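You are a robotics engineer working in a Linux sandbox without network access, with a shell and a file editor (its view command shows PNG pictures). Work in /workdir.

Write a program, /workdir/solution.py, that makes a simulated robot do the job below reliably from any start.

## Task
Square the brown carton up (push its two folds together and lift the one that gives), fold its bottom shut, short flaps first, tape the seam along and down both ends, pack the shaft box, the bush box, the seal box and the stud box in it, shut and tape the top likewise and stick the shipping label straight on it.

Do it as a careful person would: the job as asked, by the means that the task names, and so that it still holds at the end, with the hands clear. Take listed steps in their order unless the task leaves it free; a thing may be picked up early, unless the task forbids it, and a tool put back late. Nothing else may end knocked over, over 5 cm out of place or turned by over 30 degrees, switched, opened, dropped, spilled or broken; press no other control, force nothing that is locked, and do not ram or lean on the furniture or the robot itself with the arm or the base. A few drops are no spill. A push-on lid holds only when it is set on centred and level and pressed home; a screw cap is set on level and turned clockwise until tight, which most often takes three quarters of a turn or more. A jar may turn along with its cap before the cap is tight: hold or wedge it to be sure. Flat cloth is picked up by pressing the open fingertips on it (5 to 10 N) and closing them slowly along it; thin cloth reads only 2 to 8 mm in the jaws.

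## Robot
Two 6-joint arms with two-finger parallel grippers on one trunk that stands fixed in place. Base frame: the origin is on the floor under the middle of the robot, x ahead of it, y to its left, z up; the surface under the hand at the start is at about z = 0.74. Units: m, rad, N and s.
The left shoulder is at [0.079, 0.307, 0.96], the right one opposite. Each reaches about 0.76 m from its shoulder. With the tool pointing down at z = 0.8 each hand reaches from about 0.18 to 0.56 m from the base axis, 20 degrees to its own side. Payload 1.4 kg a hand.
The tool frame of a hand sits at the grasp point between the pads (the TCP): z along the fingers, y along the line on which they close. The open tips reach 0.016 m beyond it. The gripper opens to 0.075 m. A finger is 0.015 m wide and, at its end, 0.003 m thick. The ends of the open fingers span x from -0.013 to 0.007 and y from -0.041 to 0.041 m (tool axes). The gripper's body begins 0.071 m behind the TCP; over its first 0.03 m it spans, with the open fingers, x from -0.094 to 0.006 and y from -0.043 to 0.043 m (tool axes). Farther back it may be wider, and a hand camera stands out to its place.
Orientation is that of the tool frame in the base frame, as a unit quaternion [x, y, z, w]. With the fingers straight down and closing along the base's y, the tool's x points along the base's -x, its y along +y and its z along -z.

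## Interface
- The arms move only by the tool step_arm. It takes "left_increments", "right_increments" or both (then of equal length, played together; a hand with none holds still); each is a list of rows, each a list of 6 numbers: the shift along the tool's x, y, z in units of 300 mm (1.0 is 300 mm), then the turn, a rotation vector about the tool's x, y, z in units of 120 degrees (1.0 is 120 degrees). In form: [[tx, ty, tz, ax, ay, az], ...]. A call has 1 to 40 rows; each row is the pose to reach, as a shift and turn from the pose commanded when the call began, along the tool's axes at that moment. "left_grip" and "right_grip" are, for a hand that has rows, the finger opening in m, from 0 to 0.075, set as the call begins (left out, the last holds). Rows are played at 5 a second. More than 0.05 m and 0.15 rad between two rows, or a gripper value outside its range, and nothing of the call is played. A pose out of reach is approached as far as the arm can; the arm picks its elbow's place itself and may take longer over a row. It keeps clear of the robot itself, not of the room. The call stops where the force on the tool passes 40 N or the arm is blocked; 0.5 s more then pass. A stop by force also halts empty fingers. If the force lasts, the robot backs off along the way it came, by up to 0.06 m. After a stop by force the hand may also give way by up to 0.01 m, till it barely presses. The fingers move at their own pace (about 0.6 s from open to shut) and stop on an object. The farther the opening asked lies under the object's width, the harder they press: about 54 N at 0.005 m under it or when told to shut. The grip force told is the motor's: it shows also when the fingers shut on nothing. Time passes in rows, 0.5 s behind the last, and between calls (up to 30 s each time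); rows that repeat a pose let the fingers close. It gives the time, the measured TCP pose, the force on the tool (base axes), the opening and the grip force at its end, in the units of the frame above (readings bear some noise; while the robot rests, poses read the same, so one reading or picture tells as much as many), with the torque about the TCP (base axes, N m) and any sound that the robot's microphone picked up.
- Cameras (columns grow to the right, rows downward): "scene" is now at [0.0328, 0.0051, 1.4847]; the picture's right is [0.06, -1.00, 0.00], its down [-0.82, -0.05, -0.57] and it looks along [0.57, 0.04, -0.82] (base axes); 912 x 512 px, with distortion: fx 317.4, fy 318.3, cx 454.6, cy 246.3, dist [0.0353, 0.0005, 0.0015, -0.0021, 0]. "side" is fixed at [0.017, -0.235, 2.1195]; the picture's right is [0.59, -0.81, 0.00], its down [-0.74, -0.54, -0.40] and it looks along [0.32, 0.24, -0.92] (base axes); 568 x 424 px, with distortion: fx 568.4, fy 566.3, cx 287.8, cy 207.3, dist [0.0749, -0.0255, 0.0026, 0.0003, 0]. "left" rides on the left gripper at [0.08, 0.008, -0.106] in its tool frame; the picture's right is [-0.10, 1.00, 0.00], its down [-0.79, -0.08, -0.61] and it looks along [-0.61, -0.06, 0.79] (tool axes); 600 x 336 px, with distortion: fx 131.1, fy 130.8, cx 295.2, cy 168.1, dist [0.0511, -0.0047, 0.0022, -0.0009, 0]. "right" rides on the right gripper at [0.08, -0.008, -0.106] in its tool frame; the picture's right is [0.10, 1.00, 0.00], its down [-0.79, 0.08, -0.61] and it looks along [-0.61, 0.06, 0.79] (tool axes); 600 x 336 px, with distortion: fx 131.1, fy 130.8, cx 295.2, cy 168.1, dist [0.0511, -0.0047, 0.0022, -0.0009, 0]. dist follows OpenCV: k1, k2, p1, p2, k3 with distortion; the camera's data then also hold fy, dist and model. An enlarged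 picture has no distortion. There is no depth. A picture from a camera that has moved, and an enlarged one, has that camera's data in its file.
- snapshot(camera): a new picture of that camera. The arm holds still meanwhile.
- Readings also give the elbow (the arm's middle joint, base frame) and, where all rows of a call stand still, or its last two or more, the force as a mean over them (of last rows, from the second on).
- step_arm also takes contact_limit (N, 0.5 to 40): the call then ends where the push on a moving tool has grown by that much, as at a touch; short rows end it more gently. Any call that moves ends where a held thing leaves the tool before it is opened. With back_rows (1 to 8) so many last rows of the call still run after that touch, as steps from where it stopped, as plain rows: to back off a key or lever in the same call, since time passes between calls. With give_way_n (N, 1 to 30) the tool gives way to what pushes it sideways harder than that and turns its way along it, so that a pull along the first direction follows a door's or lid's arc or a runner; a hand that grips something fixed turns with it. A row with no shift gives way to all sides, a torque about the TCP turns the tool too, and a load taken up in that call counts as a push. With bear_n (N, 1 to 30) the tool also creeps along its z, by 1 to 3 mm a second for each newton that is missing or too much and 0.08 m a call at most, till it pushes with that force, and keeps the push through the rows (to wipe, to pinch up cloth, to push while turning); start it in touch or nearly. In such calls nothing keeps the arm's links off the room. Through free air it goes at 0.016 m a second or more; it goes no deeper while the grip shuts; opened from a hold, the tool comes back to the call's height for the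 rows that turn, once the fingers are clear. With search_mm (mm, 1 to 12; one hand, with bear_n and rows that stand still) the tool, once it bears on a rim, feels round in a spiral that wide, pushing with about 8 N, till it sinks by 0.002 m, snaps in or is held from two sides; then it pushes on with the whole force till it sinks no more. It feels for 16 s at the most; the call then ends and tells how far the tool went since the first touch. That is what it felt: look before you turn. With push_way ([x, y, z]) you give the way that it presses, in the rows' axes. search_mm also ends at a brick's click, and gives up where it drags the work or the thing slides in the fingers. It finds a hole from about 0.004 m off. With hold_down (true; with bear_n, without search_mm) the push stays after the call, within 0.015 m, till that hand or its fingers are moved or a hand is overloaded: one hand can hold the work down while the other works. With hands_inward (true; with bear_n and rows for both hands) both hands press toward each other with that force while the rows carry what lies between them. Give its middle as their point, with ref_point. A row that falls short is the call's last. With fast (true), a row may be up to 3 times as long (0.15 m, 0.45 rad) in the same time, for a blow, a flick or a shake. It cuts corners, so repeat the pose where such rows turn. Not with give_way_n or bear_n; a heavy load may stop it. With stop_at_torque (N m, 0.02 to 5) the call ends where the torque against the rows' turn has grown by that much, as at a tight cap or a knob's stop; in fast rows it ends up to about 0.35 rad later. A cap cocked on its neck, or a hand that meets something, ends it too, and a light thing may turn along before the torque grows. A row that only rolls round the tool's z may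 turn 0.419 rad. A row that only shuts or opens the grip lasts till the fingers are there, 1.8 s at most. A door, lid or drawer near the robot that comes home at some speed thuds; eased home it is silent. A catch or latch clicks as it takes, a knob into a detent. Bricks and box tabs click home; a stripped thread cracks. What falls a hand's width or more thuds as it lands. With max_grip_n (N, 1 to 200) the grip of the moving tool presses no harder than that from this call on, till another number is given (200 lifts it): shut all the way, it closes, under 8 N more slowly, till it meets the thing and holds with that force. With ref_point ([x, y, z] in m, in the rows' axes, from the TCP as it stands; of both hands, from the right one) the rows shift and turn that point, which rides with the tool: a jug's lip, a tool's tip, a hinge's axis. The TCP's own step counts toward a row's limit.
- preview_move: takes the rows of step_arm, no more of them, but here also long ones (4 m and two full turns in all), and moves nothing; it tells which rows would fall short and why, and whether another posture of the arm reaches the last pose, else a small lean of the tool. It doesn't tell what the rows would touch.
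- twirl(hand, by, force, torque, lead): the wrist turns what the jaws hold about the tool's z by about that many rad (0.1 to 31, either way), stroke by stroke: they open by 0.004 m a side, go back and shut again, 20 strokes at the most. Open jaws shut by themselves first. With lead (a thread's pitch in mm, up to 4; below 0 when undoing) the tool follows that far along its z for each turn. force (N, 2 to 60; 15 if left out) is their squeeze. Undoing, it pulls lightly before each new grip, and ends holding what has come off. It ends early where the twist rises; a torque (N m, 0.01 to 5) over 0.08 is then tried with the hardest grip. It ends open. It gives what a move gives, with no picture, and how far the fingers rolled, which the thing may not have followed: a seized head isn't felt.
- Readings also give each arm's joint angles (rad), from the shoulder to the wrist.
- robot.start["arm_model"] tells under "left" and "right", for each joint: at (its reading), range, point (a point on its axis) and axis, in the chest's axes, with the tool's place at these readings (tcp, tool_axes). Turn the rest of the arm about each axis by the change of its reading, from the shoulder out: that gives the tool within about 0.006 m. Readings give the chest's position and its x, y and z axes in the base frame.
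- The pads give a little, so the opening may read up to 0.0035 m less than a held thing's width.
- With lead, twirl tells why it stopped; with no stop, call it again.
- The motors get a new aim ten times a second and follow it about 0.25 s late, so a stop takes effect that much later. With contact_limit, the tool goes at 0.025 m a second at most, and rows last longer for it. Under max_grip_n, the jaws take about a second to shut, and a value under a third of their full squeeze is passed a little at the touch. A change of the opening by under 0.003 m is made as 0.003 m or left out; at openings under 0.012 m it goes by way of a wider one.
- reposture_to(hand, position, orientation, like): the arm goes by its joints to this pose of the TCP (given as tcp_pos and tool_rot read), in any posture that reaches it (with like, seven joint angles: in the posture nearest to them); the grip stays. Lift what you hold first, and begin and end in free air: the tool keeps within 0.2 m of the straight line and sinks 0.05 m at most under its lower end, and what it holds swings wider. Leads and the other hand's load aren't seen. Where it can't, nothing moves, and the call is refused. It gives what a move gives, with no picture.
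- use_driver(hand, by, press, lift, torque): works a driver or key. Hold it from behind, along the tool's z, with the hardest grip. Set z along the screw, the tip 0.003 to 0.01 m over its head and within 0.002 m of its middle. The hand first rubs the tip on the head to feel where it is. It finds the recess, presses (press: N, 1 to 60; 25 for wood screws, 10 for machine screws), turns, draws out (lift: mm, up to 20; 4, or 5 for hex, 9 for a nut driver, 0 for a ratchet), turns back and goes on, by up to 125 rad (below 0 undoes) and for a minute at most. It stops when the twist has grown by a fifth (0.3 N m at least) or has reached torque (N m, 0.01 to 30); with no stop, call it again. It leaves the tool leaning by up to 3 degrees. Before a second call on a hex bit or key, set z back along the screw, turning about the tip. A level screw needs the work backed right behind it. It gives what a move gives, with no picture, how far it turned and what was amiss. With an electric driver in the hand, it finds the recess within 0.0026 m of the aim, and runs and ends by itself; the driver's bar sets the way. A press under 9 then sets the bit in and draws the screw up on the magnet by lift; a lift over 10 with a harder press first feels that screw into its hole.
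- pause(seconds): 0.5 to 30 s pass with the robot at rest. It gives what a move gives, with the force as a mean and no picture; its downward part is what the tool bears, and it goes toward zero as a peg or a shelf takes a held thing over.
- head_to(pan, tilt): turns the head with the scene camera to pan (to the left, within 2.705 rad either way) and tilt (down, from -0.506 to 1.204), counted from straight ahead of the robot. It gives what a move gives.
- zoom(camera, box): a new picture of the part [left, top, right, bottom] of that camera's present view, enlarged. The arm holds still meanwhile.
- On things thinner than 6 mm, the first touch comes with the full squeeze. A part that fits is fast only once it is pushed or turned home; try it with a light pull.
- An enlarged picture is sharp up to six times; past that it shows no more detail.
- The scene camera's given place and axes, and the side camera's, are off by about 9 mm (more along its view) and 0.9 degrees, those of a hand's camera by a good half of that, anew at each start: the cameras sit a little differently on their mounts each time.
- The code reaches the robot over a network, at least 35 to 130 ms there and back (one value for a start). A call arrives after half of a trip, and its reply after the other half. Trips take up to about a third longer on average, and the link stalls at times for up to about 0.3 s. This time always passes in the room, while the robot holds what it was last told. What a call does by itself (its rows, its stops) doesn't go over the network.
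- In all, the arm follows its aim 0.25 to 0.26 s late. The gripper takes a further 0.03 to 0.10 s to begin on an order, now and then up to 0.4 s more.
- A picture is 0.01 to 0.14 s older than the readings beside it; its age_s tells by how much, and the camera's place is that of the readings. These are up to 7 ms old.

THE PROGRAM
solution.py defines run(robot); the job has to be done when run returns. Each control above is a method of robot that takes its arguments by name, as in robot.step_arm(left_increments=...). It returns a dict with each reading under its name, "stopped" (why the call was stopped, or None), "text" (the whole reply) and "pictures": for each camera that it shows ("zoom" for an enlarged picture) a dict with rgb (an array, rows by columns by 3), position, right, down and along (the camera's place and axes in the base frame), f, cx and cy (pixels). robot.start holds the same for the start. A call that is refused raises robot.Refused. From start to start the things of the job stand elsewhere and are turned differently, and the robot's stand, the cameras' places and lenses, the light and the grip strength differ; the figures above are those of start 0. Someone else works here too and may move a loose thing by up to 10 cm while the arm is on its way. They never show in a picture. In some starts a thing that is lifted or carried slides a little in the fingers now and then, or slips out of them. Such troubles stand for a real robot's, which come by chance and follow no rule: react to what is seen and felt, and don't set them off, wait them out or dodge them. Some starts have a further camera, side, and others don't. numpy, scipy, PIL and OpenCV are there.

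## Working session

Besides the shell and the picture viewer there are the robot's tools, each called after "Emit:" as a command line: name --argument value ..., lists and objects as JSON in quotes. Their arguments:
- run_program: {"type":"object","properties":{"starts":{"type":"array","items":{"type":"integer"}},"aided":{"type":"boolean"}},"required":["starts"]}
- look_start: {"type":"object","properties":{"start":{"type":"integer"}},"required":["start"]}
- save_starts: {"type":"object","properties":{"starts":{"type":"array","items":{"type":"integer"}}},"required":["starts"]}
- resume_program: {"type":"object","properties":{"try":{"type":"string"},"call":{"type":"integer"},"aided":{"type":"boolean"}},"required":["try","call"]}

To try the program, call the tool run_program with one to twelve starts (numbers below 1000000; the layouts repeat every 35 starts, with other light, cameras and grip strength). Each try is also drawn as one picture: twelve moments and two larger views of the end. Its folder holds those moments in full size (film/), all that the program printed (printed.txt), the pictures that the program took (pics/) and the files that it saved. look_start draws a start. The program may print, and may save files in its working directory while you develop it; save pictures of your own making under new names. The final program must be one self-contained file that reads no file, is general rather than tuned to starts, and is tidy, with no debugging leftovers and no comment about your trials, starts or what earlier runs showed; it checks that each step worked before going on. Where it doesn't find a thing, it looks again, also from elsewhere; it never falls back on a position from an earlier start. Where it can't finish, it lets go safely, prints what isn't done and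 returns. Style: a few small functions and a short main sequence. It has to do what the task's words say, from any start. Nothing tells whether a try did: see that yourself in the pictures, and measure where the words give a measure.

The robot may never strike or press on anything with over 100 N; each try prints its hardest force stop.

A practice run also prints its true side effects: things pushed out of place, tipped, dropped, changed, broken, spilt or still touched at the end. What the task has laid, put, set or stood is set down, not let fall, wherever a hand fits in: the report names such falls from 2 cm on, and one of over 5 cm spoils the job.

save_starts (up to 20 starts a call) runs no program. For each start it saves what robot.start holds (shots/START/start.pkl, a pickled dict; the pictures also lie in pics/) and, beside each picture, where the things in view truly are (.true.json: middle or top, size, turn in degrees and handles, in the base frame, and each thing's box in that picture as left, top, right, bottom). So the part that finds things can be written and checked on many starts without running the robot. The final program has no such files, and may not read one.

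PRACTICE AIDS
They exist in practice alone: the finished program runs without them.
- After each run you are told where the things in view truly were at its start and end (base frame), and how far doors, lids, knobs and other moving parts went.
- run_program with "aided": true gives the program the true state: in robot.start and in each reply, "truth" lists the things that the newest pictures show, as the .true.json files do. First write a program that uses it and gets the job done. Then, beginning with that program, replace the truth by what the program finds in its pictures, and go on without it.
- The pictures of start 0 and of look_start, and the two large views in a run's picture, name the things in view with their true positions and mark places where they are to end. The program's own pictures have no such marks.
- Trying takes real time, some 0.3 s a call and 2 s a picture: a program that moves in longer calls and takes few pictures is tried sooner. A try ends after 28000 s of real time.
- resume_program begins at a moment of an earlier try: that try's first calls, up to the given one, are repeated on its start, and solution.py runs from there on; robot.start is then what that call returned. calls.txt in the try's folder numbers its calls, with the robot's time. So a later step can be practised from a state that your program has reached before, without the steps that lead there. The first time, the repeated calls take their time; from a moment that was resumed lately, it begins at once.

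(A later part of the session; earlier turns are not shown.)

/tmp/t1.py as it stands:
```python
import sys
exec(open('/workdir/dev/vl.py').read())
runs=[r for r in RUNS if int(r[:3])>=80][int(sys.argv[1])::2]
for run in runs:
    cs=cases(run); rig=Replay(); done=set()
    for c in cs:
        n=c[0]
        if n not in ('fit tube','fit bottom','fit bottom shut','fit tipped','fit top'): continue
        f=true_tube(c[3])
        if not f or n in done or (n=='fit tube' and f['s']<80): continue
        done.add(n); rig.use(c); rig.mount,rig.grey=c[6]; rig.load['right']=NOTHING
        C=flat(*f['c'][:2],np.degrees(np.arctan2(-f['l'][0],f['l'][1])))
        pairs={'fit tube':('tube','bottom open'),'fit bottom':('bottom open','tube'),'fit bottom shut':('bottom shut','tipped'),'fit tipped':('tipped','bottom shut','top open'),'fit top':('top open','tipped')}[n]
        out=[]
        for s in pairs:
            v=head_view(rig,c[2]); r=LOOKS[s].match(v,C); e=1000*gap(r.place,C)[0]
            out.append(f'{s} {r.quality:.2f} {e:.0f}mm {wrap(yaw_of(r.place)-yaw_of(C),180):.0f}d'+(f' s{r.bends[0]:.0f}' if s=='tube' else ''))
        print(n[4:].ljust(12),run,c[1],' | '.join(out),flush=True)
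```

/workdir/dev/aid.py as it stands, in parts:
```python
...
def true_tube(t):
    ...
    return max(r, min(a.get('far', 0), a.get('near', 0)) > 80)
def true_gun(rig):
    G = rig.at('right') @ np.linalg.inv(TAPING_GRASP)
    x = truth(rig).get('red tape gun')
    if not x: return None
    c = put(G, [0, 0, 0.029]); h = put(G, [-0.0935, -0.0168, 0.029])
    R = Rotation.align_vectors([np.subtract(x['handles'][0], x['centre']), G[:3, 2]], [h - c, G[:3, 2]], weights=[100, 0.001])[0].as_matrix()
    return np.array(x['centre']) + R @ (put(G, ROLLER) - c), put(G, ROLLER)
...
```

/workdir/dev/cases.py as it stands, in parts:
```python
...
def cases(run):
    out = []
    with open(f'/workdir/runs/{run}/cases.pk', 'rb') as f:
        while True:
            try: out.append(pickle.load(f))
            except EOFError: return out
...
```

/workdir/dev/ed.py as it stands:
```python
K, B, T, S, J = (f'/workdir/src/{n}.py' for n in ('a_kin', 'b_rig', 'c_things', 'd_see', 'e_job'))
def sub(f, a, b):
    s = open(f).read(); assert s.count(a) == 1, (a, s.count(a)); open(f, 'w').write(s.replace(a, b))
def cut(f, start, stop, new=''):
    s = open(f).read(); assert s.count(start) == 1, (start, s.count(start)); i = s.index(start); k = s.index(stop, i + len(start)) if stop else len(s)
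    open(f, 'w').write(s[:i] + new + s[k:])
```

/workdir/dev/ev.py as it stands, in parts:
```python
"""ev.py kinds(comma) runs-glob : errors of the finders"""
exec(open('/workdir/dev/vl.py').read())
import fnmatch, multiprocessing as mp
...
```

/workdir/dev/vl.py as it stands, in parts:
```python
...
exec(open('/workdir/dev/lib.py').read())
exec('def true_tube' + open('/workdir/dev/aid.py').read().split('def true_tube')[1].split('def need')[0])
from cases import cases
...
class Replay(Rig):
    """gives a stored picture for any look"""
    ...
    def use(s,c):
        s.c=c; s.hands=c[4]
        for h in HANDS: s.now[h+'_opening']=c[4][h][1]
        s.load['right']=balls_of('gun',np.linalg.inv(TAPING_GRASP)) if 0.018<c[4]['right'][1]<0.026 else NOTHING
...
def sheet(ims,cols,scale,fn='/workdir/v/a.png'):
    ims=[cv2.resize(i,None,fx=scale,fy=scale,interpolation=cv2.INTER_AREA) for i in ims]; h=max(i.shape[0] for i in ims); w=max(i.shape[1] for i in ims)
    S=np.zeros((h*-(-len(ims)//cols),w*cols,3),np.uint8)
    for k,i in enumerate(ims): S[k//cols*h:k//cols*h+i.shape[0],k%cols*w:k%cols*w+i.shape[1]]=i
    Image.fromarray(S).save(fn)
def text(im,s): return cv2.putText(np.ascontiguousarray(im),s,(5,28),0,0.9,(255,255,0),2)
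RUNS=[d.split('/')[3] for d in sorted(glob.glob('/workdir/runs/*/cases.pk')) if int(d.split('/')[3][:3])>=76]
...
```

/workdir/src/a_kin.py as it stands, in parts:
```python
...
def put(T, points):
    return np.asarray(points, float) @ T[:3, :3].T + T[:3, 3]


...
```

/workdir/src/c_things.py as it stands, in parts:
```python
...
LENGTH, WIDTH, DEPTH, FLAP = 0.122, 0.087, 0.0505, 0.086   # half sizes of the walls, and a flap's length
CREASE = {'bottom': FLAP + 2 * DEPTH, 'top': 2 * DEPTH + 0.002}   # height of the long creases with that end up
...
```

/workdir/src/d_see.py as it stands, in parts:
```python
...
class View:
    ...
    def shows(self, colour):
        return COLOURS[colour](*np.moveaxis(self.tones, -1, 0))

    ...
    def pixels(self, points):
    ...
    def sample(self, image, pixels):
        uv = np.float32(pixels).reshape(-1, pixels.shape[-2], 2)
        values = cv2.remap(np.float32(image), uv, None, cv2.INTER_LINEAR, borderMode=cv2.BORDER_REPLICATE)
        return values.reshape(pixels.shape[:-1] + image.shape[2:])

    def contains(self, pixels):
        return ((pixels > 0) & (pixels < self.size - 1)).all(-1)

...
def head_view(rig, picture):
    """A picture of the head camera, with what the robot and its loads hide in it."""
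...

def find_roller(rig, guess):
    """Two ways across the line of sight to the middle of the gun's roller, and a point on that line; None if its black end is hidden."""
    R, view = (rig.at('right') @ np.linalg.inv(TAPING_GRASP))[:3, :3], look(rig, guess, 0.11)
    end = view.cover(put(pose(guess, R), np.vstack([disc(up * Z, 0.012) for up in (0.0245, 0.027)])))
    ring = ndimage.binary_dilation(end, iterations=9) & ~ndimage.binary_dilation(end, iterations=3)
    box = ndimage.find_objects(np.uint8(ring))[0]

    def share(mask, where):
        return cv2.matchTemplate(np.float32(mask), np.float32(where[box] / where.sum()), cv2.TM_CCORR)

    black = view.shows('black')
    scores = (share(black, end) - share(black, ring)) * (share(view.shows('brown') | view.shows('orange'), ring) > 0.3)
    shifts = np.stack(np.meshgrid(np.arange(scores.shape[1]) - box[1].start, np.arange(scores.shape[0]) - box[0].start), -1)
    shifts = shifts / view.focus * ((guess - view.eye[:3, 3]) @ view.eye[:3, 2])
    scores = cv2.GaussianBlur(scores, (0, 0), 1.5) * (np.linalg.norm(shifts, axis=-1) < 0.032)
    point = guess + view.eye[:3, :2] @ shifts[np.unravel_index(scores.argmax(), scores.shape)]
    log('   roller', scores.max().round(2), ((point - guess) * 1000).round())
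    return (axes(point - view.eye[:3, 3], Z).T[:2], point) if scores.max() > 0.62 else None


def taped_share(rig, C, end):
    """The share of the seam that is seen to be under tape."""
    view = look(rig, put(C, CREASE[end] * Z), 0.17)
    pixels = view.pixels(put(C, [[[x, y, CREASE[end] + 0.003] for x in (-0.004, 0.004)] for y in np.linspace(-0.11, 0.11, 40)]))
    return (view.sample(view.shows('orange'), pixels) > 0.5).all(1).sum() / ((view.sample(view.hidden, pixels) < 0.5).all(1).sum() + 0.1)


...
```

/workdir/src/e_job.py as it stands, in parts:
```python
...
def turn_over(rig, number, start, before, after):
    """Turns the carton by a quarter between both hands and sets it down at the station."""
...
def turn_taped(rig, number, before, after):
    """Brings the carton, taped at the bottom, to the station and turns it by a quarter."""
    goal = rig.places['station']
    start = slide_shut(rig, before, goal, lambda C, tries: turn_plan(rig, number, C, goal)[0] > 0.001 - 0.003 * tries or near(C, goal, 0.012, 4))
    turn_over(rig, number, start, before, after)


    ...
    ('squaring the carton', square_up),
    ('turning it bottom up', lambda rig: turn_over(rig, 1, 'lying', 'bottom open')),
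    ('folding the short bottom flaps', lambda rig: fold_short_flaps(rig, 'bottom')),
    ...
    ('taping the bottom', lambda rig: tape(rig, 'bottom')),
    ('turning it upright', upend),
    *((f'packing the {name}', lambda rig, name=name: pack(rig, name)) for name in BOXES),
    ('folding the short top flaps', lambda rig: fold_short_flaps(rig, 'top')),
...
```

```bash
cd /workdir && cat > /tmp/e3.py <<'EOF'
exec(open('/workdir/dev/ed.py').read())
sub(J, "lambda rig: turn_over(rig, 1, 'lying', 'bottom open')),", "turn_bottom_up),")
sub(J, "    ('turning it upright', upend),\n", "    ('tipping it over', lambda rig: turn_taped(rig, 2, 'bottom shut', 'tipped')),\n    ('standing it upright', lambda rig: turn_taped(rig, 3, 'tipped', 'top open')),\n")
EOF
python3 /tmp/e3.py
export OMP_NUM_THREADS=1 OPENBLAS_NUM_THREADS=1; (python3 /tmp/t1.py 0 > /tmp/o0.txt 2>&1 & python3 /tmp/t1.py 1 > /tmp/o1.txt 2>&1; wait); cat /tmp/o0.txt /tmp/o1.txt | sort | sed 's/_start/:/' | cut -c1-120
```

```text
bottom       081:35 211 bottom open 0.78 0mm 1d | tube 0.43 51mm 3d s91
bottom       081:39 162 bottom open 0.77 1mm 1d | tube 0.53 48mm 2d s91
bottom       081:40 201 bottom open 0.75 2mm 1d | tube 0.42 52mm 6d s91
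bottom       081:41 189 bottom open 0.77 3mm 1d | tube 0.43 53mm 14d s74
bottom       081:42 165 bottom open 0.76 1mm 1d | tube 0.42 52mm 3d s84
bottom       081:44 197 bottom open 0.80 1mm 1d | tube 0.44 54mm 2d s82
bottom       081:47 250 bottom open 0.47 54mm 1d | tube 0.90 19mm 0d s78
bottom       081:48 168 bottom open 0.72 3mm 1d | tube 0.45 66mm 17d s75
bottom       081:53 209 bottom open 0.81 4mm 2d | tube 0.48 54mm 4d s87
bottom       081:56 176 bottom open 0.75 2mm 1d | tube 0.38 74mm 13d s79
bottom       081:61 162 bottom open 0.77 2mm 1d | tube 0.42 54mm 1d s75
bottom shut  081:39 274 bottom shut 0.00 1mm 2d | tipped 0.00 32mm 1d
bottom shut  081:40 294 bottom shut 0.00 4mm 1d | tipped 0.00 32mm 1d
bottom shut  081:41 282 bottom shut 0.00 3mm 1d | tipped 0.00 31mm 1d
bottom shut  081:42 259 bottom shut 0.00 5mm 1d | tipped 0.00 31mm 1d
bottom shut  081:44 290 bottom shut 0.00 6mm 1d | tipped 0.00 31mm 1d
bottom shut  081:48 261 bottom shut 0.00 5mm 1d | tipped 0.00 30mm 1d
bottom shut  081:53 302 bottom shut 0.00 4mm 1d | tipped 0.00 30mm 1d
bottom shut  081:56 284 bottom shut 0.00 6mm 1d | tipped 0.00 30mm 1d
bottom shut  081:61 254 bottom shut 0.00 5mm 1d | tipped 0.00 31mm 1d
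tipped       081:39 376 tipped 0.78 2mm -2d | bottom shut 0.86 28mm 0d | top open 0.59 38mm -0d
tipped       081:40 397 tipped 0.79 6mm 0d | bottom shut 0.74 30mm 0d | top open 0.58 40mm -1d
tipped       081:41 385 tipped 0.89 5mm 0d | bottom shut 0.67 36mm 0d | top open 0.58 41mm 0d
tipped       081:42 355 tipped 0.83 3mm 0d | bottom shut 0.64 37mm -1d | top open 0.62 39mm 0d
tipped       081:44 386 tipped 0.79 4mm 1d | bottom shut 0.67 33mm 3d | top open 0.55 38mm 0d
tipped       081:53 407 tipped 0.85 4mm 1d | bottom shut 0.75 37mm 2d | top open 0.58 42mm -0d
tipped       081:56 382 tipped 0.84 6mm 0d | bottom shut 0.60 33mm 3d | top open 0.57 40mm 0d
tipped       081:61 360 tipped 0.86 7mm 0d | bottom shut 0.60 30mm 0d | top open 0.57 40mm -0d
top          081:39 390 top open 0.70 2mm -1d | tipped 0.74 30mm -1d
top          081:40 411 top open 0.70 3mm -1d | tipped 0.75 33mm -0d
top          081:41 399 top open 0.65 2mm -1d | tipped 0.77 31mm 1d
top          081:42 369 top open 0.71 2mm -1d | tipped 0.72 32mm 1d
top          081:44 400 top open 0.70 1mm -1d | tipped 0.70 31mm 1d
top          081:53 421 top open 0.68 2mm -1d | tipped 0.70 31mm 0d
top          081:56 396 top open 0.68 2mm -1d | tipped 0.71 33mm -0d
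tube         081:35 197 tube 0.92 8mm -0d s94 | bottom open 0.43 55mm 0d
tube         081:39 148 tube 0.93 12mm -0d s95 | bottom open 0.39 53mm 0d
tube         081:40 187 tube 0.92 7mm 0d s93 | bottom open 0.53 55mm 0d
tube         081:41 175 tube 0.88 7mm -0d s91 | bottom open 0.36 53mm 0d
tube         081:42 151 tube 0.93 8mm 0d s94 | bottom open 0.47 56mm 0d
tube         081:44 183 tube 0.92 8mm -0d s94 | bottom open 0.46 53mm 0d
tube         081:47 236 tube 0.78 46mm 1d s73 | bottom open 0.37 51mm 0d
tube         081:48 154 tube 0.95 6mm 0d s94 | bottom open 0.54 55mm -0d
tube         081:53 195 tube 0.78 56mm -0d s72 | bottom open 0.36 52mm -1d
tube         081:56 162 tube 0.96 8mm 0d s94 | bottom open 0.59 56mm 0d
tube         081:61 148 tube 0.96 7mm -0d s94 | bottom open 0.46 55mm -0d
```

```bash
cd /workdir && python3 dev/tapes.py 081 | cut -c1-330; grep -n "^tube\|BAD tube" runs/081_start47/o.txt runs/081_start53/o.txt | cut -c1-150 | tail -12
```

```text
081_start39 <1.9> 
    |22 [0.68] |7 0/-76 -1/-76 1/-45r 1/-17r 5/-133r |5 [0.64] |2 -8/-94r -1/-103r [0.73] 0/-97r 1/-57r -1/-25r <1.4> [0.72] 1/-1rr [0.75] 0/35r [0.0] 1/65r 2/74 1/74 [0.63] 0/100r 4/152r |3 3/-16r^4 13/-21^4 12/-43r^4 12/-45^4 10/-70^4 24/-46S^4 |11
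081_start40 <1.3> 
    |-2 [0.64] |1 -4/-62 -2/-62 -2/-35r -3/-9r 5/-134r |5 [0.66] |0 -11/-92 1/-105r [0.69] 4/-99 2/-64r 0/-32r <2.3> [0.77] 0/13r [0.72] 0/42rr [0.2] -3/74r -4/82r -5/84 [0.6] -6/106r |-3 -6/-14r 8/-18 9/-40r 8/-41r 5/-69 16/-46S |4 <-0.4> 
    |-13 [0.75] |-3 -12/-65r -11/-65 -13/-36rS -13/-10r -4/-128r |-4 [0.77] |-8 -18/-88 -3/-103r [0.79] 3/-101 -1/-56rr -2/-26r <-0.7> [0.77] -2/16r [0.77] -2/45rr [0.0] -6/77r -4/88r -4/88 [0.39] -2/110r |-4 -9/-19r -4/-24r 1/-42r -1/-46 -4/-72rS 11/-46S |0
081_start41 <1.3> 
    |1 [0.64] |6 -5/-55r -3/-55 -2/-34r -2/-6r |4 [0.67] |1 -7/-88r 4/-99r [0.68] 10/-97r 11/-63r 10/-33r <1.2> [0.67] 13/0r [0.63] 12/20r [0.35] 8/48r 7/57 4/69r [0.63] 4/106r |-5 6/-25r^5 17/-27^5 16/-51r^5 15/-53^5 13/-74^5 14/-77^5 26/-43^6 5/-86^6 5/-86^6 28/-40^7 0/-91S^7 2/-92^7 32/-37^7 |17 <-0.9> 
    |-9 [0.73] |-3 -11/-57r -12/-57 -10/-32rS -11/-5r -8/-127r [0.75] |-6 -22/-86 1/-106r [0.73] 7/-94r 6/-59r 9/-29r <-1.1> [0.69] 6/-5r [0.71] 3/18r [0.02] 1/49r 5/64r 1/73 [0.72] 6/113r 6/113 |-6 1/-29r 8/-35 13/-52r 9/-54rS 9/-73 11/-74 18/-41 |5 -9/158S
081_start42 <1.4> 
    |-7 [0.58] |-11 -19/-70 -14/-71 -15/-46 -11/-20 |-9 [0.61] |-12 -14/-99 -13/-101 [0.65] 2/-91r 3/-58r 4/-24r <1.1> [0.73] 6/19r [0.74] 4/50rr [0.18] 3/80r 3/85r 5/84 [0.62] 8/96 8/96 |20 11/-16r^3 19/-19^3 24/-40^3 22/-41^3 19/-67^3 35/-48S^5 |27
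081_start44 <1.1> 
    |8 [0.69] |7 -2/-73 0/-73 -1/-40r 1/-14r |10 [0.75] |2 -4/-95r 3/-104r [0.72] 9/-97r 5/-60r 4/-30r <1.1> [0.78] 4/3rr [0.77] 9/32r [0.18] 5/59r 5/67r 4/67 [0.56] 6/92r 7/141r |7 14/-20r^8 23/-27r^8 26/-43^8 26/-67^8 41/-49S^8 |25 <-1.2> 
    |36 [0.29] |35 37/-63^4
081_start48 <0.8> 
    |-1 [0.78] |3 -6/-71 -4/-72 0/-40r -4/-12r 5/-133r |4 [0.81] |-2 -5/-94r 0/-105r [0.79] 3/-94r -2/-53r -1/-24r <1.4> [0.81] -4/17r [0.82] -4/48r [0.23] -7/79r -6/88r -5/87 [0.6] -5/104r |-5 -9/-12r 4/-21 9/-35r 6/-39 3/-68r^4 28/-51S^8 |18
081_start53 <1.5> 
    |0 [0.66] |-3 -5/-61 -2/-62 -6/-38r -2/-12r 6/-130r |4 [0.67] |0 -11/-88 6/-104r [0.76] 9/-92r 4/-54r 4/-23r <1.> [0.77] 4/14r [0.75] -1/43r [0.0] -3/70r -4/81 -4/82 [0.74] -2/103r |-3 3/-17r 2/-18 4/-42r 1/-46 1/-69 18/-43S |17
081_start56 <1.4> 
    |2 [0.77] |7 -5/-70 -7/-72 -3/-44r -3/-16r |7 [0.78] |-2 -4/-98r 3/-103r [0.82] 4/-88r 3/-53r 2/-21r <1.4> [0.8] 1/13r [0.79] 0/43r [0.14] -3/75r -4/82r -3/83 [0.09] -3/104r |4 -3/-16r 1/-20 6/-38r 3/-41r 2/-69 20/-48S |9
081_start61 <1.> 
    |-1 [0.5] |-1 -11/-73 -7/-76 -8/-52r -8/-23r -4/-133r |-4 [0.45] |-6 -6/-98r -6/-98 [0.58] -8/-82 -6/-47r -7/-15r <0.9> [0.61] -6/19r [0.63] 2/37r [0.41] 5/68r 5/78 4/78 [0.57] 3/102r |-2 5/-19r^4 11/-23^4 16/-42r^4 15/-44^4 12/-70^4 25/-44S^6 |14
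runs/081_start47/o.txt:152:tube (0.378 0.133 12) 87.8 off [-7.4 41.5  0.   0.6] -14.6
runs/081_start47/o.txt:153:  VISION BAD tube 237
runs/081_start53/o.txt:6:tube (0.360 0.149 0) 2.0 off [ 1.4 -5.6  0.  -0. ] 0.9
runs/081_start53/o.txt:31:tube (0.360 0.147 0) 2.0 off [ 1.1 -3.7  0.   0.2] 0.4
runs/081_start53/o.txt:52:tube (0.369 0.143 7) 2.0 off [0.6 3.1 0.  0.7] -0.4
runs/081_start53/o.txt:64:tube (0.378 0.135 10) 2.0 off [1.3 2.6 0.  0.1] -0.1
runs/081_start53/o.txt:115:tube (0.379 0.134 10) 2.0 off [ 1.6 -1.8  0.  -0.1] 0.3
runs/081_start53/o.txt:118:tube (0.379 0.134 10) 2.0 off [ 1.8 -1.9  0.  -0.1] -0.1
runs/081_start53/o.txt:120:tube (0.379 0.134 10) 2.0 off [ 2.  -1.3  0.  -0. ] -0.1
runs/081_start53/o.txt:133:tube (0.379 0.134 10) 2.0 off [ 1.  -2.1  0.  -0.2] 0.8
runs/081_start53/o.txt:144:tube (0.379 0.118 9) 92.5 off [ 0.9 -7.3  0.  -0.2] 1.3
runs/081_start53/o.txt:147:tube (0.379 0.118 9) 92.5 off [ 0.8 -6.6  0.  -0.3] 1.1
```

```bash
cd /workdir && cat > /tmp/t2.py <<'EOF'
import sys
exec(open('/workdir/dev/vl.py').read())
exec('def true_gun'+open('/workdir/dev/aid.py').read().split('def true_gun')[1].split('def find_roller')[0])
src=open('/workdir/src/d_see.py').read().split('def find_roller')[1].split('def taped_share')[0]
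exec('def find_roller'+src.replace('if scores.max() > 0.62 else None','+ (scores.max(),)').replace('< 0.032','< 0.045'))
look=lambda rig,*a: head_view(rig,rig.c[2])
truth=lambda rig: rig.c[3]
rows=[]; ims=[]
for run in [r for r in RUNS if int(r[:3])>=80]:
    rig=Replay()
    for c in cases(run):
        if c[0]=='roller':
            rig.use(c); rig.mount,rig.grey=c[6]; r=find_roller(rig,c[5]); g=true_gun(rig)
            if g: rows.append((round(float(r[2]),2),run[9:],c[1],round(1000*np.linalg.norm(r[0]@(r[1]-g[0]))),round(1000*np.linalg.norm(r[0]@(c[5]-g[0])))))
        if c[0]=='taped':
            rig.use(c); rig.mount,rig.grey=c[6]; v=head_view(rig,c[2]); C=c[5]; f=true_tube(c[3]); end='bottom' if f['c'][2]>0.84 else 'top'
            px=v.pixels(put(C,[[[x,LENGTH+0.002,CREASE[end]-d] for x in np.linspace(-0.03,0.03,25)] for d in np.arange(0.005,0.09,0.005)]))
            o=(v.sample(v.shows('orange'),px)>0.5).mean(1)
            print(run[9:],end,' '.join(str(min(9,int(10*x))) for x in o), 'in',v.contains(px).all(1).sum())
            im=c[2]['rgb'].copy()
            for p in px[::2,::6].reshape(-1,2): cv2.circle(im,tuple(np.int32(p)),2,(0,0,255),-1)
            ims.append(text(im,run[9:]+end)[:,150:760])
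print([r for r in sorted(rows) if 0.25<r[0]<0.63]); print('worst above', sorted([r for r in rows if r[0]>=0.63],key=lambda r:-r[3])[:4])
sheet(ims,5,0.5)
EOF
python3 /tmp/t2.py
```

```text
39 bottom 8 8 8 8 8 8 8 8 8 8 8 8 0 0 0 0 0 in 17
40 bottom 7 7 7 7 7 7 7 7 7 7 7 2 0 0 0 0 0 in 17
40 top 8 8 7 8 8 8 8 8 8 8 8 8 9 9 9 9 9 in 17
41 bottom 4 7 8 8 7 7 8 8 8 7 7 8 8 2 0 0 0 in 17
41 top 8 8 9 8 8 8 8 9 8 8 9 8 9 9 9 9 9 in 17
42 bottom 7 7 3 0 0 0 0 0 0 0 0 0 0 0 0 0 0 in 17
44 bottom 7 7 7 7 7 7 7 2 0 0 0 0 0 0 0 0 0 in 17
48 bottom 7 7 7 7 7 7 7 7 8 7 8 1 0 0 0 0 0 in 17
53 bottom 7 8 8 7 8 8 7 8 7 8 8 7 2 0 0 0 0 in 17
56 bottom 7 7 7 7 7 7 7 7 7 7 7 1 0 0 0 0 0 in 17
61 bottom 7 8 8 8 7 8 8 7 8 8 8 8 3 0 0 0 0 in 17
[(0.26, '42', 297, 44, 2), (0.27, '48', 301, 47, 7), (0.34, '44', 607, 52, 22), (0.35, '41', 319, 24, 7), (0.45, '61', 271, 2, 11), (0.48, '40', 714, 36, 3), (0.5, '61', 258, 1, 10), (0.53, '56', 330, 40, 4), (0.54, '61', 294, 35, 2), (0.56, '41', 711, 33, 7), (0.56, '44', 332, 15, 13), (0.57, '61', 299, 27, 6), (0.58, '42', 263, 3, 16), (0.58, '61', 278, 1, 14), (0.6, '40', 339, 3, 2), (0.6, '48', 306, 6, 8), (0.61, '42', 276, 2, 16), (0.61, '61', 289, 4, 14), (0.62, '42', 302, 16, 4)]
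worst above [(0.73, '39', 295, 6, 5), (0.82, '48', 299, 6, 7), (0.77, '40', 329, 5, 4), (0.63, '41', 324, 5, 14)]
```

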